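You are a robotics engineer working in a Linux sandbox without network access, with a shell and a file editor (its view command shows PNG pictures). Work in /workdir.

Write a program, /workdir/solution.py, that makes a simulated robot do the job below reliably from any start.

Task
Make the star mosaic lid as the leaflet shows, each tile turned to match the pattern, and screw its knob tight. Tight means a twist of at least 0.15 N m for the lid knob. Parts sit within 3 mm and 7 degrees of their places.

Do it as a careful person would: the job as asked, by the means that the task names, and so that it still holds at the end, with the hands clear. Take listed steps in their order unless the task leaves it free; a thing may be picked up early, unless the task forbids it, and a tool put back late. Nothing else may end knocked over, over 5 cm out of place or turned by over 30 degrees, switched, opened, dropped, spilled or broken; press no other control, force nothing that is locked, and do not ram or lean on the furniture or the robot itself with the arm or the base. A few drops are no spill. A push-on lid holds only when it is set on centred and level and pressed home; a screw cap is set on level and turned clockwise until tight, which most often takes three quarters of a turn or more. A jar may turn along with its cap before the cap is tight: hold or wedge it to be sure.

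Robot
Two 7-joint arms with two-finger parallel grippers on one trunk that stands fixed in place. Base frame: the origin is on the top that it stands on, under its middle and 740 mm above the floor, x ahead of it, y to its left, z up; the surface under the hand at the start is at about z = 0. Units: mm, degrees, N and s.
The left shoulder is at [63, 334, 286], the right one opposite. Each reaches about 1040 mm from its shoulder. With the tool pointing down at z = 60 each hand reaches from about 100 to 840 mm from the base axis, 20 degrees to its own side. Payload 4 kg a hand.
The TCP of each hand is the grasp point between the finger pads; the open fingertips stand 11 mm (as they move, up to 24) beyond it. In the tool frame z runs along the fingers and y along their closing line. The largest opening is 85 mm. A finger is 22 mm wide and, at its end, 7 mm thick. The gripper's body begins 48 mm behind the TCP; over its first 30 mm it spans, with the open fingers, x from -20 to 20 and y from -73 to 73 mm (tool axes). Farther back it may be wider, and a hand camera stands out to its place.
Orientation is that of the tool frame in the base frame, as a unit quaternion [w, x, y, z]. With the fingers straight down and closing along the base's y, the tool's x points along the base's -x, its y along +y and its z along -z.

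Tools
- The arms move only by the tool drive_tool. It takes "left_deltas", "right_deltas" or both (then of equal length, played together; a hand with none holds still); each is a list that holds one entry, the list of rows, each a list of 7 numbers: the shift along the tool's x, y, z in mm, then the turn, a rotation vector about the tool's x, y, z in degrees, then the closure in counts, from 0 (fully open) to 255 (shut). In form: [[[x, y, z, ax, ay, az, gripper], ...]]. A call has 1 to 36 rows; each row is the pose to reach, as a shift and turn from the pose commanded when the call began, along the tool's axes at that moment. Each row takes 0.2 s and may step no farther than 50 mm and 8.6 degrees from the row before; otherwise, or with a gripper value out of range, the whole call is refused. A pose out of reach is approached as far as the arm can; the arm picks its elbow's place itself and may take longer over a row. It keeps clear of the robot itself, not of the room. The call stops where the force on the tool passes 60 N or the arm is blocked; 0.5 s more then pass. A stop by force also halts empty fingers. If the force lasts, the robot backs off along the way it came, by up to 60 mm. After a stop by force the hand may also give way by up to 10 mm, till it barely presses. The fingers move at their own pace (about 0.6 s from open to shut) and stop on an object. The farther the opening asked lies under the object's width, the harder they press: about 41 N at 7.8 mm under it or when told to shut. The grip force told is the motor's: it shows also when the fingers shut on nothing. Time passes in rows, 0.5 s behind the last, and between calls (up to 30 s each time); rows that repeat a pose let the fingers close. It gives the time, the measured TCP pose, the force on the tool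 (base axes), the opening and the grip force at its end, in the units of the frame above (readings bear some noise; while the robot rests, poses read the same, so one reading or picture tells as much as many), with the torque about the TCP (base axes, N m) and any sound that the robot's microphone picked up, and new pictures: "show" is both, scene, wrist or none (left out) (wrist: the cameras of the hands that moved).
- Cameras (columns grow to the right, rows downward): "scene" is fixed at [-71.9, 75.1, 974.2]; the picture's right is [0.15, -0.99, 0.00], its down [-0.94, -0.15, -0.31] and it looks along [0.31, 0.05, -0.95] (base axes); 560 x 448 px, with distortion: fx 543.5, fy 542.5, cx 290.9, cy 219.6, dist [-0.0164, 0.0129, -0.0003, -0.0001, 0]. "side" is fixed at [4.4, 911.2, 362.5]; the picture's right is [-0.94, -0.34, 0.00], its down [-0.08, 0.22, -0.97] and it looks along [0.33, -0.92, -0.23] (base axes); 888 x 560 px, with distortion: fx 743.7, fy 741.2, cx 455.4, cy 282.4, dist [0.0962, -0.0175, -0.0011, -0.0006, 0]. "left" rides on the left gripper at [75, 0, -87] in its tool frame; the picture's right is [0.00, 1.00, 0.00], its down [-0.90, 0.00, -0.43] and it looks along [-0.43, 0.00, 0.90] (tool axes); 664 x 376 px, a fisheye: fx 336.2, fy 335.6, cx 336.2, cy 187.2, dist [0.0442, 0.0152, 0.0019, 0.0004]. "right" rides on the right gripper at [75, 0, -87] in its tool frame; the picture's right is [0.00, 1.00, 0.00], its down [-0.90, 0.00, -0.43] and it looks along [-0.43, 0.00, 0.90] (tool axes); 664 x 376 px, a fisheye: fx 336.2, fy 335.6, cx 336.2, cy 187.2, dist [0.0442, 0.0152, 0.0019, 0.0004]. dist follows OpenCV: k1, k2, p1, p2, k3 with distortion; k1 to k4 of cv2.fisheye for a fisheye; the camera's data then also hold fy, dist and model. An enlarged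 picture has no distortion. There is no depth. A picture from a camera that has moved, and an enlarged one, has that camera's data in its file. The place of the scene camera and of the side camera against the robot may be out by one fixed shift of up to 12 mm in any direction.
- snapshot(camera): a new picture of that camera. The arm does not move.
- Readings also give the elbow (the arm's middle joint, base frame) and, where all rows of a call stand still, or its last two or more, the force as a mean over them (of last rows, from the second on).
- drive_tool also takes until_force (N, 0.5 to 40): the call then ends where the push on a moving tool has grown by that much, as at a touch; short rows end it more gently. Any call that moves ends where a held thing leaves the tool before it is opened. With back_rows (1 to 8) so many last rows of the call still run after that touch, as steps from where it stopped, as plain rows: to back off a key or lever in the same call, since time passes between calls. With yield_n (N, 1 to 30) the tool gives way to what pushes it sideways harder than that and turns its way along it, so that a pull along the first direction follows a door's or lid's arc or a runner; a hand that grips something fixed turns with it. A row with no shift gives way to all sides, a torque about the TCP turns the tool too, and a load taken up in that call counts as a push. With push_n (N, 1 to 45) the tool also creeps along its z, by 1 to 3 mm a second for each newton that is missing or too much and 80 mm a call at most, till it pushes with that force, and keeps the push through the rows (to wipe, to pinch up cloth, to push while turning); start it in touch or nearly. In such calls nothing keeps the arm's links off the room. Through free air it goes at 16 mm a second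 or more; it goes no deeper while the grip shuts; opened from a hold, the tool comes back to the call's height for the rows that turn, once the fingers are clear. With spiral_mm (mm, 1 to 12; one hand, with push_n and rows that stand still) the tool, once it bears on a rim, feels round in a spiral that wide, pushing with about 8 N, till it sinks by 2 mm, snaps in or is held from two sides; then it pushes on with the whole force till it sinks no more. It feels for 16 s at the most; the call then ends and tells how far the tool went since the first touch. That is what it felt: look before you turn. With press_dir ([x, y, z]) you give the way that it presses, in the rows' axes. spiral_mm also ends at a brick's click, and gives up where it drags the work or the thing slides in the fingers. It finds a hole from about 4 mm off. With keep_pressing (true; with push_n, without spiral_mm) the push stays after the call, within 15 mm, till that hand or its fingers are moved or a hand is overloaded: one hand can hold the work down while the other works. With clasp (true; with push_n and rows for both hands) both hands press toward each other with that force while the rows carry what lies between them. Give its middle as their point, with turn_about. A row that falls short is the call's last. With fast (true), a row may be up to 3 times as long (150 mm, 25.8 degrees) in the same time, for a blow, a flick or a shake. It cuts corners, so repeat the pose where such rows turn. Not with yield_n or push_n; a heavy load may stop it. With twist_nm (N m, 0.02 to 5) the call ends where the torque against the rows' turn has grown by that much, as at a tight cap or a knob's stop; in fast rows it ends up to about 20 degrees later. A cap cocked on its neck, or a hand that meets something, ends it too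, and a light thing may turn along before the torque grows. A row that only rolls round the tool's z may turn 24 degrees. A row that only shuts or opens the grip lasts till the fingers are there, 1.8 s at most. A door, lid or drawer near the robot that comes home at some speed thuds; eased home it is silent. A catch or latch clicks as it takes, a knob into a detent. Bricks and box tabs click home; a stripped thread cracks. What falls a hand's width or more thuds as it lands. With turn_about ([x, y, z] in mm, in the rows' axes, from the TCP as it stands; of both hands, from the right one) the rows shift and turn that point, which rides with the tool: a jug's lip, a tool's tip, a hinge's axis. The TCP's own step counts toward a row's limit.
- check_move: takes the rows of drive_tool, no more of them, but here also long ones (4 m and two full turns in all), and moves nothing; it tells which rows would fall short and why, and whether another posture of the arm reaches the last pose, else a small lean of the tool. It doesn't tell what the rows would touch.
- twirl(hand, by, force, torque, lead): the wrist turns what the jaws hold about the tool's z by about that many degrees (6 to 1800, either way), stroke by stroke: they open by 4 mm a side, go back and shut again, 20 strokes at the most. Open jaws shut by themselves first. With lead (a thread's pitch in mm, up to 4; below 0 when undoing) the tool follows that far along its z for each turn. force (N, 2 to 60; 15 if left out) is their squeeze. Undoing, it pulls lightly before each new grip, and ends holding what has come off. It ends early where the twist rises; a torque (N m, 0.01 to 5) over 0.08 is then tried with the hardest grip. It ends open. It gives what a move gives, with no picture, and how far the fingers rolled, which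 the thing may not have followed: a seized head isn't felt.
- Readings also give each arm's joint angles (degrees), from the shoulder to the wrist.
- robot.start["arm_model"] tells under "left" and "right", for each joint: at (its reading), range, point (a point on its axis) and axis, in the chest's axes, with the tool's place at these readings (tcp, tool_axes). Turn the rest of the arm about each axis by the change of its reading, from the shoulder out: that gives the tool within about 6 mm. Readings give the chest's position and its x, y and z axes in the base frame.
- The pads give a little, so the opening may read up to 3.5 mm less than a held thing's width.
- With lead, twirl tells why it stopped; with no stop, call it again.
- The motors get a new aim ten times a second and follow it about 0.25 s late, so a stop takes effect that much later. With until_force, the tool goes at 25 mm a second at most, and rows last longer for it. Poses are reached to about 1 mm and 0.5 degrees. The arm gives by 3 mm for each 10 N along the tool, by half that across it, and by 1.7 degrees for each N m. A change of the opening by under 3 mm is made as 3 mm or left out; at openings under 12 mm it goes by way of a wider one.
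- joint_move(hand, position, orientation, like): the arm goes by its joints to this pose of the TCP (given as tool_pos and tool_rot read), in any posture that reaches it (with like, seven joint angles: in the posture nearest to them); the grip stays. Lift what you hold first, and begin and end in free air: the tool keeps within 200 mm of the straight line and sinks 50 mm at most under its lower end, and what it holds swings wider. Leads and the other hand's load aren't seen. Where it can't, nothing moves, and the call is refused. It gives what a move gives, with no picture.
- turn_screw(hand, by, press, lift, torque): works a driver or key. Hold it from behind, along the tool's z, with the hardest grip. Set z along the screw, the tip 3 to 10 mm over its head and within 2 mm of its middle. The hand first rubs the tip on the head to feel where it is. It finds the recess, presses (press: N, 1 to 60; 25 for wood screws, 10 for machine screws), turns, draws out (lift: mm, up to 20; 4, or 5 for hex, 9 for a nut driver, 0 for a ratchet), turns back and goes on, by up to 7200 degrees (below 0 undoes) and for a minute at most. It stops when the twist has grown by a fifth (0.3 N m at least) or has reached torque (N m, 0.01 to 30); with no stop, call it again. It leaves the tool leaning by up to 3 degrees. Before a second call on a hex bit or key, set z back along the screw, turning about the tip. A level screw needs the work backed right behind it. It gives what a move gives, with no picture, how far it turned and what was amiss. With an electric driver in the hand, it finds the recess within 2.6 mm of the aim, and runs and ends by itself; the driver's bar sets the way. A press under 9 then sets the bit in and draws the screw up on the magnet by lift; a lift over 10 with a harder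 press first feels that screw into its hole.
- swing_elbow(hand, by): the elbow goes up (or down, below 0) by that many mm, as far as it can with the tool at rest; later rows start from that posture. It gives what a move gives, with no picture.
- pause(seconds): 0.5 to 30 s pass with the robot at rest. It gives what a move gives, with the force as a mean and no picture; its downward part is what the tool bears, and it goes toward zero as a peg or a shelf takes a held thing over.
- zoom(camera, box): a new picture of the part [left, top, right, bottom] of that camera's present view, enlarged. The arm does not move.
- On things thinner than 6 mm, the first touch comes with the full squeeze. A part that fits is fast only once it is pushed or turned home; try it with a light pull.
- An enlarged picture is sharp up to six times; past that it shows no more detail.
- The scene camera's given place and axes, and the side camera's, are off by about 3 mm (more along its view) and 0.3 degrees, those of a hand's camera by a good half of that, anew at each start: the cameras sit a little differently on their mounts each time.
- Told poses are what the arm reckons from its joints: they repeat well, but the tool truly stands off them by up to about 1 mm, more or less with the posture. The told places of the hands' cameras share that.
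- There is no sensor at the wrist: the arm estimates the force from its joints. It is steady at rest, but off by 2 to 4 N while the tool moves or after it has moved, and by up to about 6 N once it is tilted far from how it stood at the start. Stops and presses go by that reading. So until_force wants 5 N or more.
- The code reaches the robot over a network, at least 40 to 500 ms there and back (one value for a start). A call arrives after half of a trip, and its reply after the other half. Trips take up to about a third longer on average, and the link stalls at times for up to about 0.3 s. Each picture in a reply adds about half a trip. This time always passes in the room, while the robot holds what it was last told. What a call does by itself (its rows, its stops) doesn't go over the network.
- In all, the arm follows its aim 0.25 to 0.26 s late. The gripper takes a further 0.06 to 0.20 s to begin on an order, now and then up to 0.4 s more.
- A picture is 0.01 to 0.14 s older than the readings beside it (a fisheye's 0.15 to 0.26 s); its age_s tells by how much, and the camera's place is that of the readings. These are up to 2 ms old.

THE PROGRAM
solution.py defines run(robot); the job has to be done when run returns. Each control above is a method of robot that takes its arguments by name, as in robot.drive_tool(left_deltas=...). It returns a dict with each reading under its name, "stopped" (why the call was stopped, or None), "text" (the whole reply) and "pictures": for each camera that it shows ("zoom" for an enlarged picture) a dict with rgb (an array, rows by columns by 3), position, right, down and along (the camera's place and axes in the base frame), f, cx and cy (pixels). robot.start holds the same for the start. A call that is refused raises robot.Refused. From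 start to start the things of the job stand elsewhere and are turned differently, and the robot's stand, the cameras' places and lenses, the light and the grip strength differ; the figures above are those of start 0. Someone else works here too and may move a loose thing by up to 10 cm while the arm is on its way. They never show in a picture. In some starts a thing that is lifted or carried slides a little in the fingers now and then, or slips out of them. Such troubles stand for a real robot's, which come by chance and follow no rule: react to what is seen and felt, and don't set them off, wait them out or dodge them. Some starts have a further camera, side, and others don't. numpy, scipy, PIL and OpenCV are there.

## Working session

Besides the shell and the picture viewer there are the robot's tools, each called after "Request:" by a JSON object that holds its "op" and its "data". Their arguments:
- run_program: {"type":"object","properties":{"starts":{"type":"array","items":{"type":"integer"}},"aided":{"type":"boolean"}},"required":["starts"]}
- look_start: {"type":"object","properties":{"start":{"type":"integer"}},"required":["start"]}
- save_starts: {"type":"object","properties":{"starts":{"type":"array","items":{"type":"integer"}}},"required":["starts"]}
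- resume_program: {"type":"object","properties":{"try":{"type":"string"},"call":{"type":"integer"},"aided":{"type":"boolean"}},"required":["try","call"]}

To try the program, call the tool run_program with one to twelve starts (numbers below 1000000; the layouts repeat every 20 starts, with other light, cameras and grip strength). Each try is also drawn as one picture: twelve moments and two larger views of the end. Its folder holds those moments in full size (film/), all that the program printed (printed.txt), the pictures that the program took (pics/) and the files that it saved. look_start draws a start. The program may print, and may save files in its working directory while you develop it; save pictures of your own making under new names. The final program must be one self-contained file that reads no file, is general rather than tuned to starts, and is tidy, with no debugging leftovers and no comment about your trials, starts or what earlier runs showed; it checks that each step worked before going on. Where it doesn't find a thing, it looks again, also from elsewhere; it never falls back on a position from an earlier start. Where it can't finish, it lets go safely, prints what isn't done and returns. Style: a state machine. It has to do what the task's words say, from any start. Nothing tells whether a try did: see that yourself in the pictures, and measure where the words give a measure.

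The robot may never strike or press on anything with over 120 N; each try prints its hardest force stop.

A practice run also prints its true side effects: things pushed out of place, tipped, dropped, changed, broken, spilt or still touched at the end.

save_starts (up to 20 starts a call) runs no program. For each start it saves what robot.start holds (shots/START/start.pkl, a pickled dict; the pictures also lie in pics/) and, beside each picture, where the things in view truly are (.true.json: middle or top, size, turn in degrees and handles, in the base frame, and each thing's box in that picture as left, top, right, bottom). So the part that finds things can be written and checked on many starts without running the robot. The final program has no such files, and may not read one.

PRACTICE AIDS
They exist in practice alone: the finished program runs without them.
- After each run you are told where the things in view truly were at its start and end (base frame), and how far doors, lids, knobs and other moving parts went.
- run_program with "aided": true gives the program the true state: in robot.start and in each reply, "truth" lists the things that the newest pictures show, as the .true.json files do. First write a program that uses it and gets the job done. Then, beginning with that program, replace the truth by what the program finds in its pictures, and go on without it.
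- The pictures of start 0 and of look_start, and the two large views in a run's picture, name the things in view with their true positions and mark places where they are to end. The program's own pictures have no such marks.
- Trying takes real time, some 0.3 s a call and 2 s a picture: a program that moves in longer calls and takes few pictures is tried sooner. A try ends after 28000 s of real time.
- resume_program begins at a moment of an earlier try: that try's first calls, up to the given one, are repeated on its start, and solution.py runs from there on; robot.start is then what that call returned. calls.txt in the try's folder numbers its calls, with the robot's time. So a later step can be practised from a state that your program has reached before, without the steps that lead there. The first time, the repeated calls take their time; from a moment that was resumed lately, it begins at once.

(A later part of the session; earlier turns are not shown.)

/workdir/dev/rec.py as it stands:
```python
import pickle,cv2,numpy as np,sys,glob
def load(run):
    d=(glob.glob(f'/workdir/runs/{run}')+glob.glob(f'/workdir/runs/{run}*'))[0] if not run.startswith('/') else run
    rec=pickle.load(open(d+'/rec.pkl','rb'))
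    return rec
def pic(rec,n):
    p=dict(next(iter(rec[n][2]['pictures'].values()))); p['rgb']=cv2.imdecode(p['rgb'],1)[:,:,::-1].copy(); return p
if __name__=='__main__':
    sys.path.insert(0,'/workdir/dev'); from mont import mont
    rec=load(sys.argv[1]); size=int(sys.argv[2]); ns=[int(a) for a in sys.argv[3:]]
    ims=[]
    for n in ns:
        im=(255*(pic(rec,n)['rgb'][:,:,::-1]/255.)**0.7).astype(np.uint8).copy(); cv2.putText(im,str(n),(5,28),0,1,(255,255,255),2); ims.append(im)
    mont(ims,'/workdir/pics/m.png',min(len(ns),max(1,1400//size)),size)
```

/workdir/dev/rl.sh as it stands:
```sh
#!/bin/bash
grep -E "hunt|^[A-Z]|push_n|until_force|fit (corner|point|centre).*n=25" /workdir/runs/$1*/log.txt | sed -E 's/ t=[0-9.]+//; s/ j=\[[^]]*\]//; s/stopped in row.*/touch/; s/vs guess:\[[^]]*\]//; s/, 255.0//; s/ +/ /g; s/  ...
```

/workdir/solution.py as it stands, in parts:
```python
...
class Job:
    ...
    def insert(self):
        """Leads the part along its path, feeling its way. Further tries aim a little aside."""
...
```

View /workdir/pics/m.png

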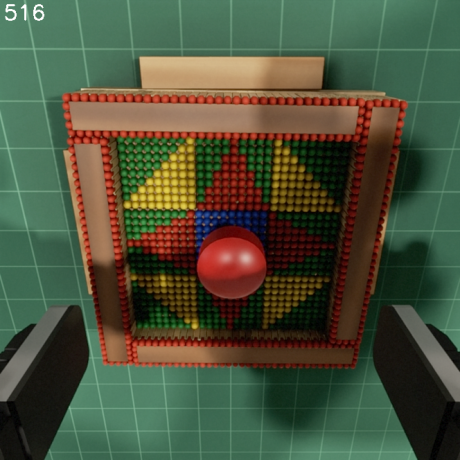

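```bash
cd /workdir; grep -l -E "twist_nm" runs/*/solution.py | head; for d in $(grep -l -E "twist_nm" runs/*/solution.py | head -3); do echo $d; tail -30 $(dirname $d)/printed.txt | cut -c1-200; done; python3 - <<'E'
import sys,glob; sys.path.insert(0,'dev')
from rec import load
rel={'019_start20':15,'019_start23':10.5,'019_start35':14,'019_start36':9.3,'019_start39':13,'019_start22':8.3,'019_start24':12.5,'019_start25':14,'019_start26':14,'024_start21':13,'024_start27':13,'024_start28':11,'024_start29':13,'024_start30':14,'024_start31':9,'024_start32':17,'024_start34':14,'024_start37':13,'024_start38':10,'024_start53':8,'024_start48':15}
for d,a in sorted(rel.items(),key=lambda x:x[1]):
    rec=load(d); s=''
    g=[max(o.get('left_finger_force',0),o.get('right_finger_force',0)) for n,kw,o in rec]
    for n,kw,o in rec:
        if n=='twirl': h=kw['hand']; s+=f" {o['fingers rolled']:.0f}{'*' if o['stopped'] else ''}/{o['strokes']}@{o[h+'_tool_pos'][2]:.1f}"
    print(d,a,h[0],'grip',max(g),s)
E
```

```text
runs/013_start3/solution.py
runs/013_start3/solution.py
start tool yaw 139.5 z 95.2 [{'centre': [272.0, 25.0, 72.0], 'yaw': -100.0, 'tilt': 0, 'foot_top_z': [63.0, 80.0]}]
{'by': 90, 'force': 20, 'torque': 0.25, 'lead': 1} {'clock': 938.6, 'fingers rolled': 2.0, 'strokes': 2, 'stopped': 'the twist at the wrist rose to the torque asked for', 'sound': None, 'right_moment'
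 tool yaw 134.7 z 90.1 [{'centre': [272.0, 25.0, 72.0], 'yaw': -101.0, 'tilt': 0, 'foot_top_z': [63.0, 80.0]}]
{'by': 90, 'force': 20, 'torque': 0.25, 'lead': 1} {'clock': 951.4, 'fingers rolled': 18.0, 'strokes': 2, 'stopped': 'the twist at the wrist rose to the torque asked for', 'sound': None, 'right_moment
 tool yaw 113.0 z 90.1 [{'centre': [272.0, 25.0, 72.0], 'yaw': -104.0, 'tilt': 0, 'foot_top_z': [63.0, 80.0]}]
{'by': -40, 'force': 60} {'clock': 964.6, 'fingers rolled': -7.0, 'strokes': 2, 'stopped': 'it turns too hard, or the strokes slip, at about 0.35 N m', 'sound': None, 'right_moment': [0.38, -0.24, -0.
 tool yaw 119.6 z 90.0 [{'centre': [272.0, 25.0, 72.0], 'yaw': -97.0, 'tilt': 0, 'foot_top_z': [63.0, 80.0]}]
{'by': 90, 'force': 20, 'torque': 0.15, 'lead': 1} {'clock': 976.1, 'fingers rolled': 1.0, 'strokes': 2, 'stopped': 'the twist at the wrist rose to the torque asked for', 'sound': None, 'right_moment'
 tool yaw 117.5 z 90.0 [{'centre': [272.0, 25.0, 72.0], 'yaw': -100.0, 'tilt': 0, 'foot_top_z': [63.0, 80.0]}]
{'by': 90, 'force': 20, 'torque': 0.2, 'lead': 1} {'clock': 987.6, 'fingers rolled': 2.0, 'strokes': 2, 'stopped': 'the twist at the wrist rose to the torque asked for', 'sound': None, 'right_moment':
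 tool yaw 112.4 z 90.1 [{'centre': [272.0, 25.0, 72.0], 'yaw': -105.0, 'tilt': 0, 'foot_top_z': [63.0, 80.0]}]
{'by': 90, 'force': 20, 'torque': 0.3, 'lead': 1} {'clock': 999.4, 'fingers rolled': 2.0, 'strokes': 2, 'stopped': 'the twist at the wrist rose to the torque asked for', 'sound': None, 'right_moment':
 tool yaw 106.3 z 90.0 [{'centre': [272.0, 25.0, 72.0], 'yaw': -109.0, 'tilt': 0, 'foot_top_z': [63.0, 80.0]}]
{'by': 90, 'force': 20, 'torque': 0.45, 'lead': 1} {'clock': 1013.7, 'fingers rolled': 36.0, 'strokes': 2, 'stopped': 'the twist at the wrist rose to the torque asked for', 'sound': None, 'right_momen
 tool yaw 63.3 z 90.1 [{'centre': [272.0, 25.0, 72.0], 'yaw': -111.0, 'tilt': 0, 'foot_top_z': [63.0, 80.0]}]
drive 0.15 stopped in row 2 (right hand): the torque grew by the amount asked; the commanded pose is now the measured one tool yaw 60.7 z 90.1 [{'centre': [272.0, 25.0, 72.0], 'yaw': -111.0, 'tilt': 0
drive 0.25 stopped in row 2 (right hand): the torque grew by the amount asked; the commanded pose is now the measured one tool yaw 56.6 z 90.2 [{'centre': [272.0, 25.0, 72.0], 'yaw': -111.0, 'tilt': 0
drive 0.4 None tool yaw 41.4 z 90.2 [{'centre': [272.0, 25.0, 72.0], 'yaw': -112.0, 'tilt': 0, 'foot_top_z': [63.0, 80.0]}]
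drive 0.6 None tool yaw 25.7 z 90.5 [{'centre': [272.0, 25.0, 72.0], 'yaw': -113.0, 'tilt': 0, 'foot_top_z': [63.0, 80.0]}]
{'by': 90, 'force': 20, 'torque': 0.8, 'lead': 1} {'clock': 1043.0, 'fingers rolled': 90.0, 'strokes': 2, 'stopped': None, 'sound': None, 'right_moment': [0.35, -0.28, -0.32]}
 tool yaw 55.5 z 90.6 [{'centre': [272.0, 25.0, 72.0], 'yaw': -113.0, 'tilt': 0, 'foot_top_z': [63.0, 80.0]}]
{'by': 90, 'force': 60, 'torque': 2, 'lead': 1} {'clock': 1058.2, 'fingers rolled': 90.0, 'strokes': 2, 'stopped': None, 'sound': None, 'right_moment': [0.39, -0.09, -0.15]}
 tool yaw 26.0 z 90.7 [{'centre': [272.0, 25.0, 72.0], 'yaw': -114.0, 'tilt': 0, 'foot_top_z': [63.0, 80.0]}]
024_start53 8 r grip 39.6  640/5@91.8 640/5@88.7 156*/3@89.7 9*/2@89.5
019_start22 8.3 r grip 24.4  640/5@91.8 640/5@88.6 187*/3@89.8 36*/2@89.2
024_start31 9 r grip 27.5  640/5@91.5 640/5@89.4 177*/3@89.9 2*/2@90.0
019_start36 9.3 l grip 20.5  640/5@92.8 640/5@89.6 289*/6@89.8 56*/2@90.1
024_start38 10 l grip 28.6  640/5@91.5 640/5@87.4 161*/4@88.9 53*/2@89.8
019_start23 10.5 r grip 20.7  640/5@91.9 640/5@88.0 189*/3@88.9 88*/3@89.8 133*/4@89.6 29*/2@89.5
024_start28 11 r grip 27.8  640/5@91.8 640/5@90.1 177*/3@90.3 2*/2@90.2
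019_start24 12.5 r grip 32.4  640/5@90.7 640/5@88.7 187*/3@88.5 2*/2@88.5
019_start39 13 r grip 45.7  640/5@87.5 640/5@85.0 156*/3@86.2 12*/2@85.7
024_start21 13 r grip 31.7  640/5@91.8 640/5@89.0 177*/3@88.4 2*/2@88.3
024_start27 13 r grip 34.7  640/5@91.0 640/5@89.8 177*/3@89.7 2*/2@89.8
024_start29 13 r grip 21.6  640/5@90.6 640/5@88.0 479*/8@88.3 504/9@87.5 546/6@86.9 581/8@88.8 2*/2@88.8
024_start37 13 l grip 21.5  640/5@87.7 640/6@87.2 234*/5@89.3 138*/5@89.6 640/6@92.2 340/8@91.0 607*/7@91.0 211*/4@90.5
019_start35 14 l grip 43.5  640/5@90.8 640/6@88.7 135*/3@88.1 2*/2@88.9
019_start25 14 r grip 35.8  640/5@91.1 640/5@88.4 187*/3@88.1 2*/2@89.4
019_start26 14 r grip 33.6  640/5@90.8 640/5@87.3 177*/3@88.1 2*/2@87.9
024_start30 14 l grip 30.6  640/5@90.8 640/6@88.2 156*/3@87.5 2*/2@88.9
024_start34 14 r grip 32.6  640/5@90.9 640/5@88.1 177*/3@89.1 2*/2@89.1
019_start20 15 l grip 30.6  640/5@91.8 640/6@87.4 157*/3@89.0 2*/2@88.9
024_start48 15 r grip 36.4  640/5@90.9 640/5@87.3 156*/3@88.6 11*/2@89.4
024_start32 17 l grip 40.5  640/5@91.6 640/5@90.9 161*/4@91.1 2*/2@90.9
```

```bash
cd /workdir; n=$(grep -n "^NUDGE" runs/024_start27/log.txt | head -1 | cut -d: -f1); sed -n "$((n-50)),+175p" runs/024_start27/log.txt | grep -E "^[A-Z]|fit corner|trace near right|hunt|until|push_n|RAISED" | sed -E 's/ t=[0-9.]+//; s/ j=\[[^]]*\]//; s/stopped in row.*/touch/; s/vs guess:\[[^]]*\]//; s/ +/ /g' | cut -c1-150 | head -60; grep calibrated runs/024_start27/log.txt | cut -c1-80
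```

```text
 fit corner tile n=9 lid:[ -21.12 -125.32 -11.49 0.04 0.01 179.85] e=0.82 c=0.99
GRASP near right corner tile
 #631 r n=12 d=[-0.3, -0.1, 34.2, 0.0, 0.0, 0.0, 117.0] {'until_force': 9.0} -> p=[250.2, -99.7, 59.6] F=[-2.0, 1.2, 0.0] w=46.5
BRING near right corner tile
 RAISED Slipped [244.88 -63.7 79.2 ]
RECOVER near right corner tile
LOCATE near right corner tile
 hunt corner tile about [245. -64.] mid=[237.75 -5.62 45.96] x=[-1. 0.05 -0.08] up=[-0.09 -0.05 0.99] score=1.55 (5.3s)
LOCATE near right corner tile
 hunt corner tile about [238. -6.] mid=[237.74 -6.21 45.71] x=[-1. 0.02 -0.05] up=[-0.05 -0.05 1. ] score=1.52 (5.4s)
NUDGE near right corner tile
 #681 r n=18 d=[-0.1, 0.1, 35.3, -0.0, -0.0, 0.0, 255.0] {'until_force': 6.0} -> p=[237.8, -6.3, 76.4] F=[-1.8, 0.9, 1.4] w=0.0 STOP touch
 #682 r n=6 d=[4.1, -1.4, 0.0, -0.0, -0.0, -0.6, 255.0] {'push_n': 9.0} -> p=[240.8, -4.6, 76.6] F=[-3.9, -1.9, 9.4] w=0.0
CHECK near right corner tile
 trace near right corner tile [-2. -1.]
 fit corner tile n=25 lid:[-33.17 -31.22 -0.56 -0.1 0.11 179.49] e=0.85 c=0.97
 fit corner tile n=25 lid:[29.97 30.26 0.16 -0.25 -0.25 -0.37] e=0.76 c=0.90
 fit corner tile n=25 lid:[ 30.34 -31.39 -0.38 0.13 -0.46 -90. ] e=0.92 c=1.00
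 fit corner tile n=25 lid:[-31.4 30.76 -0.28 -0.08 -0.53 89.24] e=0.85 c=0.99
 trace near right corner tile [-2. -1.]
 fit corner tile n=25 lid:[-32.39 -31.54 -0.39 0.15 -0.62 179.68] e=0.82 c=0.99
 trace near right corner tile [-2. 0.]
 fit corner tile n=25 lid:[ -32.82 -31.04 0.71 -4.55 2.54 -179.69] e=0.71 c=0.99
LOCATE near right corner tile
 hunt corner tile about [242. -5.] mid=[239.89 -4.69 44.99] x=[-1. -0.01 -0.01] up=[-0.01 -0. 1. ] score=1.55 (5.2s)
NUDGE near right corner tile
 #723 r n=19 d=[-0.0, -0.1, 36.0, -0.0, 0.0, 0.0, 255.0] {'until_force': 6.0} -> p=[239.7, -4.4, 76.5] F=[-0.8, 0.3, 0.8] w=0.0 STOP touch
 #724 r n=5 d=[-2.0, 0.8, 0.0, -0.0, -0.0, 0.8, 255.0] {'push_n': 9.0} -> p=[240.6, -4.1, 76.4] F=[-3.1, 1.6, 8.7] w=0.0
CHECK near right corner tile
 trace near right corner tile [-1. -1.]
 fit corner tile n=25 lid:[-31.55 -31.94 -0.27 -0.59 -0.55 179.18] e=0.93 c=0.99
 fit corner tile n=25 lid:[30.25 30.49 -0.23 0.28 0.02 -0.19] e=0.78 c=0.99
 fit corner tile n=25 lid:[ 31.18 -31.7 -0.95 -0.54 0.09 -90.12] e=0.85 c=0.98
 fit corner tile n=25 lid:[-31.07 30.67 -0.03 0.86 -0.46 89.57] e=0.78 c=1.00
 trace near right corner tile [-1. -1.]
 fit corner tile n=25 lid:[-31.79 -31.71 0.06 -0.93 -1.24 178.84] e=0.81 c=0.99
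 trace near right corner tile [-1. -1.]
 fit corner tile n=25 lid:[-32.61 -32.19 -0.79 -0.01 0.55 178.98] e=0.91 c=0.94
LOCATE near right corner tile
 hunt corner tile about [242. -5.] mid=[241.6 -5.58 45.65] x=[-1. 0.02 -0.06] up=[-0.06 -0.05 1. ] score=1.53 (5.0s)
SEEK right bar
  calibrated right True lid=[272.09  24.92  38.9   -0.01  -0.    -0.32] E=[ 75.8
  calibrated left True lid=[272.22  24.36  39.    -0.01   0.01  -0.01] E=[ 74.9 
```

```bash
cd /workdir && wc -l src/*.py && cat src/e_job.py
```

```text
  143 src/a_geometry.py
  162 src/b_parts.py
  202 src/c_vision.py
  121 src/c_vision2.py
  219 src/d_hand.py
  102 src/d_rescue.py
  648 src/e_job.py
 1597 total
# ---------------------------------------------------------------- the plan

CARRY_HEIGHT = STUD_HEIGHT + 7
LOOK_HEIGHT = 75.0
OFFER = (70.0, 115.0, 115.0)    # where a bar is handed over
KNOB_TWIST, KNOB_LEAD, THREAD_LENGTH = 0.25, 1.0, 4.0
ANY_WAY, ACROSS_Y, ACROSS_X = (0, 90, 180, 270), (0, 180), (90, 270)


@dataclass(eq=False)
class Slot:
    """A part's place in the lid's frame, and how the part gets there."""
    name: str
    kind: Kind
    pose: np.ndarray
    yaws: tuple         # the tool's yaws that leave room for the fingers
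    depth: float        # how far the fingertips reach down the part
    path: list          # its offsets from its place on the way in; at the last it is let go
    floor: float = 0.0  # the height of what lies under the fingertips there
    push: float = TOUCH_FORCE

    def __post_init__(self):
        self.gap = np.r_[np.minimum(self.path[-1][:2], 0), 0]   # what is left for later parts to push home
        self.rest = shifted(self.pose, self.gap)
        self.lies = self.rest                                   # where the placed part was last seen

    def stray(self, pose):
        """The way to a part with this pose in the lid's frame, from between where it is left and its place."""
        way = self.kind.middle(pose) - self.kind.middle(self.pose)
        return way - np.clip(way, self.gap, 0)

    def admits(self, pose, aside, high=2.5, turn=5.0):
        way = self.stray(pose)
        return (norm(way[:2]) < aside and abs(way[2]) < high and abs(self.turn_from(pose)) < turn
                and uprightness(self.kind, pose) > np.cos(np.radians(turn)))

    def turn_from(self, pose):
        return wrap(yaw_of(self.pose) - yaw_of(pose), self.kind.symmetry or 1e-6)


def make_plan():
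    """The leaflet's steps. The first two bars are fences that guide the tiles;
    the inner tiles first leave room for the corner tiles, and each later part
    pushes those before it home."""
    def bar(name, yaw, dx, dy):
        pose = level(0, 0, 0, yaw) @ level(BAR_OUT, BAR_ALONG, 0, 90)
        return Slot(f"{name} bar", BAR, pose, ACROSS_Y if yaw % 180 else ACROSS_X, 8.0,
                    [(dx, dy, 10), (0, 0, 10), (0, 0, 0)], push=15.0)

    def point(name, yaw, path):
        return Slot(f"{name} point tile", POINT, level(0, 0, 0, yaw) @ level(TILE_PITCH, 0, 0),
                    ACROSS_X if yaw % 180 else ACROSS_Y, 7.0, path)

    def corner(name, yaw, yaws, floor, path):
        return Slot(f"{name} corner tile", CORNER, level(0, 0, 0, yaw) @ level(TILE_PITCH, TILE_PITCH, 0),
                    yaws, 4.5, path, floor)

    return [
        bar("far", 0, 0, 0),
        bar("left", 90, -2, 0),
        Slot("centre tile", CENTRE, level(0, 0, 0), ANY_WAY, 7.0,
             [(0, 0, 35), (0, 0, 20), (0, 0, 3), (-0.9, -0.9, 3), (-0.9, -0.9, 0)]),
        point("far", 0, [(-1.5, -2.8, 17), (0.9, -2.8, 17), (0.9, -2.8, 0)]),
        point("left", 90, [(-2.8, -1.5, 17), (-2.8, 0.9, 17), (-2.8, 0.9, 0)]),
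        point("right", 270, [(-0.8, -3.5, 3), (-0.8, -1.4, 3), (-0.8, -1.4, 0)]),
        point("near", 180, [(-3.5, -0.8, 3), (-1.4, -0.8, 3), (-1.4, -0.8, 0)]),
        corner("far left", 0, ANY_WAY, BAR.height, [(-2, -2, 15), (-0.4, -0.4, 15)]),
        corner("far right", 270, ACROSS_Y, CORNER.height,
               [(-1.5, -6, 17), (0.6, -6, 17), (0.6, -6, 4), (0.4, 0, 4)]),
        corner("near left", 90, ACROSS_X, CORNER.height,
               [(-6, -1.5, 17), (-6, 0.6, 17), (-6, 0.6, 4), (0, 0.4, 4)]),
        corner("near right", 180, ANY_WAY, CORNER.height, [(-4.5, -4.5, 4), (0, 0, 4)]),
        bar("right", 270, 0, -5),
        bar("near", 180, -5, -2.5),
        Slot("collar", COLLAR, level(0, 0, CENTRE.height), ANY_WAY, 7.0, [(0, 0, 21), (0, 0, 10), (0, 0, 0)]),
        Slot("knob", KNOB, level(0, 0, CENTRE.height + COLLAR.height), ANY_WAY, 15.5,
             [(0, 0, 11), (0, 0, THREAD_LENGTH)]),
    ]


# ---------------------------------------------------------------- the job

class GiveUp(Exception):
    pass


class Job:
    """The state machine: each state is a method that gives the next one."""

    def __init__(self, robot):
        self.robot = robot
        self.left, self.right = Hand(robot, "left"), Hand(robot, "right")
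        self.hand = self.right
        self.todo, self.done = make_plan(), []
        self.sightings = {kind: [] for kind in KINDS}
        self.racks = None
        self.tries = Counter()
        self.part = None    # the pose of the loose part that is taken next
        self.spot = None    # where a lost part is looked for
        self.tight = False

    @property
    def slot(self):
        return self.todo[0]

    @property
    def other(self):
        return self.left if self.hand is self.right else self.right

    def run(self):
        state = self.find_blank
        while state:
            try:
                state = state()
            except Slipped as slip:
                self.spot, state = slip.args[0], self.recover
            except (Obstructed, self.robot.Refused) as trouble:
                print(f"Backing off: {trouble}")
                state = self.back_off
            except GiveUp as reason:
                print(f"Giving up: {reason}")
                state = None
        self.finish()

    def count(self, what, most):
        key = what, self.slot.name if self.todo else "lid"
        self.tries[key] += 1
        if self.tries[key] > most:
            raise GiveUp("{} failed for the {}".format(*key))
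        return self.tries[key]

    def use(self, hand):
        if hand is not self.hand:
            self.hand.park(260 if hand.holds else FLYING_Z)
            self.hand = hand
        return hand

    def hand_for(self, point):
        """The hand on the point's side, unless that is too close to its shoulder."""
        near, far = sorted((self.left, self.right), key=lambda hand: -hand.sign * point[1] - 150 * (hand is self.hand))
        return near if near.ease(upright(*point)) > min(20, far.ease(upright(*point))) else far

    # ------------------------------------------------------------ the blank

    def find_blank(self):
        self.count("finding the blank", 3)
        self.hand = self.right
        for hand in (self.left, self.right):
            hand.shift((330 - hand.pose[0, 3], 0, 300 - hand.pose[2, 3]), 45.0)
            hand.park()
        picture = self.robot.snapshot(camera="scene")["pictures"]["scene"]
        scene = View(picture, camera_pose(picture))
        finds = search(scene, BLANK_COLOURS, 90, LID_Z_GUESS, (400, 0), (280, 350), 0.5, step=2.5)
        places = [pose[:2, 3] for _, pose in finds[:2]] + [(300, y) for y in (0, 150, -150)]
        for x, y in places:
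            self.right.fly(upright(x, y, LID_Z_GUESS + 2 * LOOK_HEIGHT))
            finds = search(self.right.look(wide=True), BLANK_COLOURS, 90, LID_Z_GUESS, (x, y), (120, 150), 0.6, 1.5)
            if finds:
                pose = finds[0][1]
                guess = level(*pose[:3, 3], wrap(yaw_of(pose), 90))
                if self.calibrate(self.right, guess) and self.calibrate(self.use(self.left), self.right.lid):
                    return self.survey
                self.use(self.right)
        return self.find_blank

    def calibrate(self, hand, lid):
        """Looks at the blank from three sides and touches it. That gives the
        blank's pose, and the error of the camera's mount and of its colours."""
        sights = []
        for yaw in hand.sign * np.array([180, 90, 0]):
            hand.fly(lid @ upright(0, 0, LOOK_HEIGHT, yaw))
            view = hand.look()
            seen, edges = max(fit_outline(view, blank_outline, around(lid, (-4, 0, 4), (-4, 0, 4)),
                                          (5, 5, 3, 1, 1, 3), reach=3), key=lambda fit: fit[1])
            if edges < 0.5:
                return False
            sights.append((view.pose, inv(seen) @ view.pose))
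        wood = sample(view.rgb, view.project(carry(seen, rectangle(35, 35, 0, 2)[0]))[None])
        hand.cast = np.median(chroma(wood[0]), 0) - BLANK_CHROMA

        hand.move(lid @ upright(-32, 0, LOOK_HEIGHT))
        hand.open_to(0)
        hand.feel((0, 0, 32 - LOOK_HEIGHT), 4.0)
        hand.feel((0, 0, -20), force=6.0)
        height = hand.pose[2, 3] - tip_length(0)
        hand.rise(height + LOOK_HEIGHT)
        hand.open_to(OPEN)
        if abs(height - seen[2, 3]) > 6:
            return False

        def misfit(x):
            pose, error = lid @ twist(x[:6]), twist(x[6:])
            gaps = [untwist(inv(pose) @ told @ error @ inv(camera)) for told, camera in sights]
            return np.r_[(np.array(gaps) / (0.2, 0.2, 0.2, 0.1, 0.1, 0.1)).ravel(), (pose[2, 3] - height) / 0.05,
                         pose[2, :2] / 0.0005, x[6:] / (2, 2, 2, 0.3, 0.3, 0.3)]

        x = least_squares(misfit, np.zeros(12)).x
        hand.lid, hand.mount = lid @ twist(x[:6]), hand.mount @ twist(x[6:])
        return True

    def lid_outline(self, eye):
        """What shows of the blank and of the bars that stand in it."""
        boxes = self.placed_boxes(np.eye(4))
        curves = [(*blank_outline(eye), boxes)]
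        for slot in self.done:
            if slot.kind is BAR:
                points, tangents = (column[::3] for column in BAR.outline(carry(inv(slot.pose), eye)))
                curves.append((carry(slot.pose, points), tangents @ slot.pose[:3, :3].T,
                               self.placed_boxes(np.eye(4), slot)))
        shown = [~np.any([np.zeros(len(points), bool)] + [box.hides(eye, points) for box in others], 0)
                 for points, _, others in curves]
        return join((points[seen], tangents[seen]) for (points, tangents, _), seen in zip(curves, shown))

    def follow_lid(self, view, blocks):
        """The blank has some play in its nest."""
        play = (1, 1, 0.002, 0.002, 0.002, 1)
        (pose, edges), = fit_outline(view, self.lid_outline, [self.hand.lid], play, blocks=blocks)
        if edges > 0.4:
            self.hand.lid = pose

    def placed_boxes(self, lid, but=None):
        return [slot.kind.box(lid @ slot.pose, 1.5 if but is None else 0) for slot in self.done if slot is not but]

    def mat_z(self):
        return self.hand.lid[2, 3] - BLANK_THICKNESS

    def scene(self, but=None):
        """All that is known to stand on the mat, apart from the part in work and loose ones of the kind named."""
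        lid = self.hand.lid
        things = [(NESTED_BLANK, lid), *((RACK, pose) for pose in self.racks),
                  *((slot.kind, lid @ slot.lies) for slot in self.done)]
        for kind in KINDS:
            if kind is not but:
                others = sum(slot.kind is kind for slot in self.todo[1:])
                things += [(kind, pose) for pose in self.sightings[kind][:others]]
        return Scene(things, lid)

    # ------------------------------------------------------------ loose parts

    def is_on_lid(self, pose):
        return abs(carry(inv(self.hand.lid), pose[:3, 3]))[:2].max() < 70

    def survey(self):
        """Sweeps the mat with both hand cameras and notes what lies there. If
        the next part is not found upright, it is sought lying any way up."""
        attempt = self.count("looking", 7)
        stations = [(self.left, 90, 200), (self.left, -35, 200), (self.right, -35, 0), (self.right, 90, 0),
                    (self.right, 90, -200), (self.right, -35, -200)]
        finds, views = {slot.kind: [] for slot in self.todo}, []
        for hand, x, y in stations if self.hand is self.left else stations[::-1]:
            self.use(hand).fly(hand.lid @ upright(x, y, 140))
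            hand.open_to(OPEN)
            views.append(hand.look(wide=True))
            for kind in finds:
                finds[kind] += search(views[-1], kind.colours, kind.symmetry, self.mat_z() + kind.rest,
                                      hand.pose[:2, 3] + (20, 0), (110, 150), 0.42, 1.5)
        for kind, found in finds.items():
            kept = self.sightings[kind] = []
            for _, pose in sorted(found, key=lambda find: -find[0]):
                if not self.is_on_lid(pose) and all(kind.box(other).distance(pose[:3, 3]) > 10 for other in kept):
                    kept.append(pose)
            del kept[sum(slot.kind is kind for slot in self.todo):]
        if self.racks is None:
            self.racks = list(self.sightings[BAR])
        kind = self.slot.kind
        if self.sightings[kind] and attempt % 3:
            return self.seek
        scene, hunts = self.scene(but=kind), []
        for y in (-200, 0, 200):
            centre = carry(self.hand.lid, (30, y, 0))[:2]
            near = sorted(views, key=lambda view: norm(view.eye[:2] - centre))[:4]
            hunts.append(Hunt(kind, scene, near).best(centre, (150, 120)))
        pose, score = max(hunts, key=lambda hunt: hunt[1])
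        self.spot = kind.middle(pose)
        self.forget(self.spot)
        return self.locate if score > kind.proof else self.survey

    def forget(self, point):
        kind = self.slot.kind
        self.sightings[kind] = [pose for pose in self.sightings[kind] if kind.box(pose).distance(point) > 8]

    def choose_grip(self, part, scene=None):
        """The tool's pose on an upright part that suits both its places, or
        None if the scene leaves no room for the fingers."""
        hand, slot, kind = self.hand, self.slot, self.slot.kind
        reach = kind.height - slot.depth + tip_length(kind.width)
        gripper = gripper_skin(kind.width, kind.width + 16)
        options = []
        for yaw, turn in product(slot.yaws, range(0, 360, kind.symmetry or 15)):
            grip = upright(0, 0, reach, yaw - yaw_of(slot.pose))
            turned = part @ level(0, 0, 0, turn)
            pick = turned @ grip
            at_pick = hand.posture(pick)[6]
            swing, at_lid = hand.turn_between(pick, at_pick, hand.lid @ slot.pose @ grip)
            camera = carry(pick, (100, 0, 0))
            cost = (10 * max(abs(at_pick), abs(at_lid), 110) + abs(swing)
                    + 50 * max(abs(carry(inv(hand.lid), camera)[0]) - 185, 0)
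                    + 100 * (hand.crowding(pick) + max(130 - norm(camera - self.other.pose[:3, 3]), 0)))
            if scene is None or scene.clearance(carry(pick, gripper), 1).min() > 0.5:
                options.append((cost, pick, turned))
        return min(options, key=lambda option: option[0])[1:] if options else None

    def seek(self):
        """Takes a close look where a part of the next kind was seen."""
        kind = self.slot.kind
        if not self.sightings[kind]:
            return self.survey
        self.count("seeking", 25)
        sighting = self.sightings[kind].pop(0)
        hand = self.hand if self.other.holds else self.use(self.hand_for(sighting[:3, 3]))
        pick, _ = self.choose_grip(sighting)
< truncated lines 321-364 >
...t)))

    def bring(self):
        """Carries the part over its place, and sees how it sits in the fingers."""
        hand, slot, kind = self.hand, self.slot, self.slot.kind
        self.count("placing", 14)
        hover = self.tool_at((*slot.path[0][:2], CARRY_HEIGHT + kind.hangs - slot.pose[2, 3]))
        hand.rise(hover[2, 3])
        hand.move(hover, 25.0)
        view = hand.look()
        view.blocks = finger_boxes(hand.pose, hand.width + 1) + view.blocks[2:]
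        hand.hold = inv(hand.pose) @ fit_held(view, kind, hand.pose, hand.hold)
        self.follow_lid(view, [kind.box(hand.pose @ hand.hold, 1.5)])
        return self.insert if hand.hold[2, 2] < -0.95 else self.set_down

    def insert(self):
        """Leads the part along its path, feeling its way. Further tries aim a little aside."""
        hand, slot = self.hand, self.slot
        attempt = self.tries["placing", slot.name]
        aside = carry(level(0, 0, 0, 90 * attempt), (0.9 * (attempt > 2), 0, 0))
        stops = [self.tool_at(offset + aside) for offset in slot.path]
        hand.align(shifted(stops[0], (0, 0, max(0, hand.pose[2, 3] - stops[0][2, 3]))), 0.8, 3)
        if hand.feel(stops[0][:3, 3] - hand.pose[:3, 3], 2.0):
            return self.bring if attempt % 4 else self.set_down
        hand.align(stops[0])
        for start, end in zip(stops, stops[1:]):
            by = end[:3, 3] - start[:3, 3]
            if end is stops[-1] and by[2] < -0.5:
                hand.feel(by - (0, 0, 1 + 0.3 * slot.push), force=slot.push)
            elif norm(by) > 0.1 and hand.feel(by) and by[2] < -0.5:
                break
        if slot.kind not in (POINT, CORNER) and hand.pose[2, 3] - stops[-1][2, 3] > 2:
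            down = hand.way_to(shifted(hand.pose, (0, 0, -1)))[:3]
            hand.drive(np.zeros(6), rests=3, push_n=slot.push, spiral_mm=2 + (attempt > 1), press_dir=down.tolist())
        if hand.pose[2, 3] - stops[-1][2, 3] > 2.8 and attempt % 6:
            return self.bring
        if slot.kind is KNOB:
            return self.screw
        hand.let_go(7)
        return self.check

    def screw(self):
        """Turns the knob down until the twist stops it, and again until it turns no farther."""
        hand = self.hand
        hand.holds = None
        for _ in range(8):
            reply = hand.note(self.robot.twirl(hand=hand.side, by=640, force=20, torque=KNOB_TWIST, lead=KNOB_LEAD))
            self.tight = bool(reply["stopped"]) and reply["fingers rolled"] < 60
            hand.open_to(KNOB.width + 12)
            if self.tight:
                break
            hand.align(frame(self.tool_at((0, 0, 0))[:3, 3], hand.pose[:3, :3]), 0.6, 2)
        return self.check

    def trace(self, view, slot):
        """Notes by its colours where a tile lies that is free to slide."""
        lid, span = self.hand.lid, np.arange(-12.0, 13.0)
        poses = np.array(around(slot.rest, span, span))
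        match = colour_match(view, slot.kind.own_colours, lid @ slot.rest, lid @ poses, self.placed_boxes(lid, slot))
        slot.lies = poses[np.argmax(match - 0.02 * norm([slot.stray(pose) for pose in poses], axis=1))]

    def is_placed(self, view, slot):
        """Whether the view shows the part in its place. A new point tile has to leave its gap."""
        lid, new = self.hand.lid, slot is self.slot
        aside = 2.0 if new else 3.0
        if slot.kind in (POINT, CORNER):
            self.trace(view, slot)
            if not slot.admits(slot.lies, 2.9):
                return False
        steps = (-3.3, -1.6, 0, 1.6, 3.3)
        pose, edges, colours = fit_part(view, slot.kind, around(lid @ slot.rest, steps, steps), (2,) * 6,
                                        self.placed_boxes(lid, slot),
                                        favour=lambda pose: 0.1 * slot.admits(inv(lid) @ pose, aside))
        if new and slot.kind is POINT and not self.tries["nudging", slot.name]:
            if norm((inv(lid) @ pose - slot.rest)[:2, 3]) > 1.8:
                return False
        return edges > 0.57 and colours > (0.75 if new else 0.6) and slot.admits(inv(lid) @ pose, aside)

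    def check(self):
        """Looks, from more sides if in doubt, whether the new part is in place,
        and the tiles before it too as long as the frame is open."""
        hand, slot = self.hand, self.slot
        self.count("checking", 18)
        hand.rise(hand.lid[2, 3] + LOOK_HEIGHT)
        hand.open_to(OPEN)
        is_open = any(each.kind is BAR for each in self.todo)
        doubted = [slot] + [each for each in self.done if is_open and each.kind in (POINT, CORNER)]
        yaw = yaw_of(inv(hand.lid) @ hand.pose)
        for turn in (0, 120, 240):
            hand.go(hand.lid @ upright(0, 0, LOOK_HEIGHT + 10, yaw + turn))
            view = hand.look()
            self.follow_lid(view, [slot.kind.box(hand.lid @ slot.pose, 3)])
            view.blocks.append(Box(hand.lid, (-2.5, -2.5, 0), (2.5, 2.5, STUD_HEIGHT * (slot.kind is not KNOB))))
            doubted = [each for each in doubted if not self.is_placed(view, each)]
            if not doubted:
                break
        if slot not in doubted and (self.tight or slot.kind is not KNOB):
            self.done = [each for each in self.done if each not in doubted] + [self.todo.pop(0)]
            self.todo[:0] = doubted[::-1]
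            if not doubted:
                return self.go_on()
        self.spot = self.slot.kind.middle(hand.lid @ self.slot.pose)
        return self.locate

    def go_on(self):
        """The state for the next part, which may have been laid before."""
        if self.todo:
            return self.check if self.tries["checking", self.slot.name] else self.seek
        return None

    # ------------------------------------------------------------ troubles

    def back_off(self):
        """After a move that was stopped or refused."""
        self.count("moving", 5)
        hand = self.hand
        hand.rise(hand.pose[2, 3] + 30)
        if hand.lid is None or self.other.lid is None:
            return self.find_blank
        if self.other.holds:
            return self.hand_over
        return self.carry_on() if hand.holds else self.survey

    def recover(self):
        """After a slip: both hands make way for the search."""
        self.count("holding", 6)
        if self.hand.holds:
            self.other.let_go(18, back=60)
        if not self.other.is_near(upright(400, self.other.sign * 520, 290), 50, 360):
            self.other.park(260)
        if self.hand.holds:
            return self.carry_on()
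        return self.check if norm((self.hand.lid @ self.slot.pose)[:2, 3] - self.spot[:2]) < 8 else self.locate

    def locate(self):
        """Looks from all round the spot for a part that may lie any way up."""
        self.count("locating", 14)
        slot, kind = self.slot, self.slot.kind
        hand = self.use(self.hand_for(self.spot))
        hand.rise(hand.lid[2, 3] + LOOK_HEIGHT)
        hand.open_to(OPEN)
        views, yaw = [], yaw_of(hand.pose)
        for turn in (0, 90, 180, 270):
            with suppress(Obstructed):
                hand.fly(upright(*self.spot[:2], hand.lid[2, 3] + 115, yaw + turn) @ level(-10, 0, 0))
                views.append(hand.look(wide=True))
        if len(views) < 2:
            return self.survey
        self.part, score = Hunt(kind, self.scene(), views).best(self.spot[:2], (100, 100))
        if score < kind.proof:
            return self.survey
        way, self.spot = norm(kind.middle(self.part) - self.spot), kind.middle(self.part)
        return self.locate if way > 60 else self.remedy()

    def remedy(self):
        """The state that suits the way in which the part lies."""
        slot, kind, lid = self.slot, self.slot.kind, self.hand.lid
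        in_lid, nudges = inv(lid) @ self.part, self.tries["nudging", slot.name]
        if nudges >= 2 and slot.admits(in_lid, 2.2, 2.5, 7) and (self.tight or kind is not KNOB):
            slot.lies = in_lid
            self.done.append(self.todo.pop(0))
            return self.go_on()
        if kind is KNOB and slot.admits(in_lid, 4, 7, 12):
            return self.screw_again
        reach = (20, 3 if nudges else 9, 35) if kind in (POINT, CORNER) else (4, 5, 15)
        if slot.admits(in_lid, *reach) and nudges < 4:
            return self.nudge
        self.forget(self.spot)
        standing = level(*self.spot[:2], self.mat_z() + kind.rest, yaw_of(self.part))
        stands = uprightness(kind, self.part) > 0.98 and norm(kind.middle(standing) - self.spot) < 3
        if stands and not self.is_on_lid(standing) and self.tries["looking", slot.name] % 4 < 3:
            self.sightings[kind].insert(0, standing)
            return self.seek
        return self.rescue

    def nudge(self):
        """Presses on a part that lies near its place, and slides it there."""
        hand, slot, kind = self.hand, self.slot, self.slot.kind
        self.count("nudging", 4)
        middle, goal = kind.middle(self.part), kind.middle(hand.lid @ slot.rest)
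        by = level(*goal[:2], 0, slot.turn_from(inv(hand.lid) @ self.part)) @ level(*-middle[:2], 0)
        beside_stud = 11.0 * (kind in (CENTRE, COLLAR))
        touch = upright(*middle + (0, 0, kind.height / 2), yaw_of(hand.pose)) @ level(0, beside_stud, 0)
        hand.slide(touch, by, slot.push)
        return self.check

    def screw_again(self):
        hand = self.hand
        self.count("nudging", 4)
        hand.open_to(KNOB.width + 16)
        pick, knob = self.choose_grip(level(*hand.lid[:2, 3], self.part[2, 3]))
        return self.screw if hand.take(pick, knob, KNOB.width, 40) else self.check

    def rescue(self):
        """Takes a part that lies awry or hemmed in, by whatever grip is free."""
        self.count("picking up", 10)
        kind = self.slot.kind
        self.spot = kind.middle(self.part)
        hand = self.use(self.hand_for(self.spot))
        options = [option for option in plan_rescue(kind, self.part, self.scene())
                   if hand.ease(option[0]) > 0 and hand.crowding(option[0]) < 20]
        misses = self.tries["missing", self.slot.name]
        if not options or misses % 3 == 2:
            return self.drag_free
        pick, width, opening = options[min(3 * misses, len(options) - 1)]
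        hand.rise(hand.lid[2, 3] + LOOK_HEIGHT)
        hand.go(shifted(pick @ level(0, 0, -25), (0, 0, 45)))
        hand.open_to(opening)
        if hand.take(pick, self.part, width, 25):
            return self.carry_on()
        hand.open_to(opening)
        self.count("missing", 8)
        return self.locate

    def drag_free(self):
        """Drags a part that offers no grip to where it does; or else a little way,
        first toward its higher side, which frees a wedged tile."""
        hand, kind = self.hand, self.slot.kind
        self.count("missing", 8)
        way = plan_escape(kind, self.part, self.scene())
        if way is None:
            axis = max(self.part[:3, :3].T, key=lambda axis: abs(axis[2]))
            downhill = np.degrees(np.arctan2(axis[1] * axis[2], axis[0] * axis[2]))
            way = carry(level(0, 0, 0, downhill + 135 * (self.count("dragging", 8) - 1)), (-8, 0, 0))
        skin = carry(self.part, kind.skin)
        top = skin[norm(skin[:, :2] - self.spot[:2], axis=1) < 8, 2].max()
        hand.slide(upright(*self.spot[:2], top, yaw_of(hand.pose)), frame(way), TOUCH_FORCE)
        self.spot = self.spot + way
        return self.check if self.is_on_lid(self.part) else self.locate

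    def carry_on(self):
        """The state that suits the way in which the part is held."""
        hold = self.hand.hold
        if self.slot.kind is BAR and is_held_upright(hold):
            return self.bring
        return self.hand_over if self.slot.kind is BAR and is_held_by_end(hold) else self.set_down

    def set_down(self):
        """Puts the held part on a free spot of the mat, as near to upright as it will go."""
        self.count("setting down", 8)
        hand, kind, scene = self.hand, self.slot.kind, self.scene()
        angle, _ = best_lean(kind, hand.hold)
        part, gripper = carry(hand.hold, kind.skin[:400]), gripper_skin(hand.width, hand.width + 14)
        options = []
        for x, y, yaw in product(range(-40, 101, 20), range(-260, 141, 15), range(0, 360, 45)):
            pose = hand.lid @ upright(x, y, 0, yaw) @ lean(angle) @ frame(-kind.middle(hand.hold))
            pose = shifted(pose, (0, 0, self.mat_z() - carry(pose, part)[:, 2].min()))
            crowding = sum(scene.clearance(carry(pose, part), margin).min() < -1 for margin in (8, 16, 24))
            bumps = scene.clearance(carry(pose, gripper), 5).min() < carry(pose, gripper)[:, 2].min() - self.mat_z() - 1
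            turn, wrist = hand.turn_between(hand.pose, hand.wrist, pose)
            cost = (300 * crowding + 1000 * bumps + 20 * max(60 - hand.ease(pose), 0) + 500 * max(-pose[0, 2] - 0.1, 0)
                    + norm(pose[:3, 3] - hand.pose[:3, 3]) + abs(turn) / 3 + 2 * max(abs(wrist) - 120, 0))
            options.append((cost, pose))
        options.sort(key=lambda option: option[0])
        _, target = options[10 * self.tries["moving", self.slot.name]]
        lift = BLANK_THICKNESS + CARRY_HEIGHT
        hand.rise(hand.pose[2, 3] + self.mat_z() + lift - carry(hand.pose, part)[:, 2].min())
        hand.move(shifted(target, (0, 0, lift)), 25.0)
        if not hand.feel((0, 0, 8 - lift), 3.0):
            hand.feel((0, 0, -14), force=7.0)
        self.spot = kind.middle(hand.pose @ hand.hold)
        hand.let_go(14, back=30)
        return self.locate

    def hand_over(self):
        """Turns a bar that is held on its side upright, and offers it to the other hand."""
        self.count("handing over", 5)
        giver = self.use(self.other if self.other.holds else self.hand)
        y, z = np.array([0, 0, np.sign(giver.hold[1, 2])]), np.array([0, -giver.sign, 0])
        offer = giver.lid @ frame(OFFER, np.column_stack([np.cross(y, z), y, z]))
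        giver.fly(offer @ frame((0, 0, -giver.hold[2, 3])), 250)
        giver.note(self.robot.pause(seconds=0.5))
        bar = giver.pose @ giver.hold
        self.sightings[BAR].insert(0, level(*bar[:3, 3], yaw_of(bar)))
        self.hand = self.other
        return self.seek

    def finish(self):
        """Lets go of what is still held, clears the hands away and tells what is not done."""
        self.tries.clear()
        for hand in (self.hand, self.other):
            with suppress(Slipped, Obstructed, self.robot.Refused):
                if hand.holds:
                    self.hand = hand
                    self.set_down()
            with suppress(Slipped, Obstructed, self.robot.Refused):
                hand.park()
        missing = [slot.name for slot in self.todo] or ([] if self.tight else ["knob's tightening"])
        if missing:
            print("Not done:", ", ".join(missing))


def run(robot):
    Job(robot).run()
```

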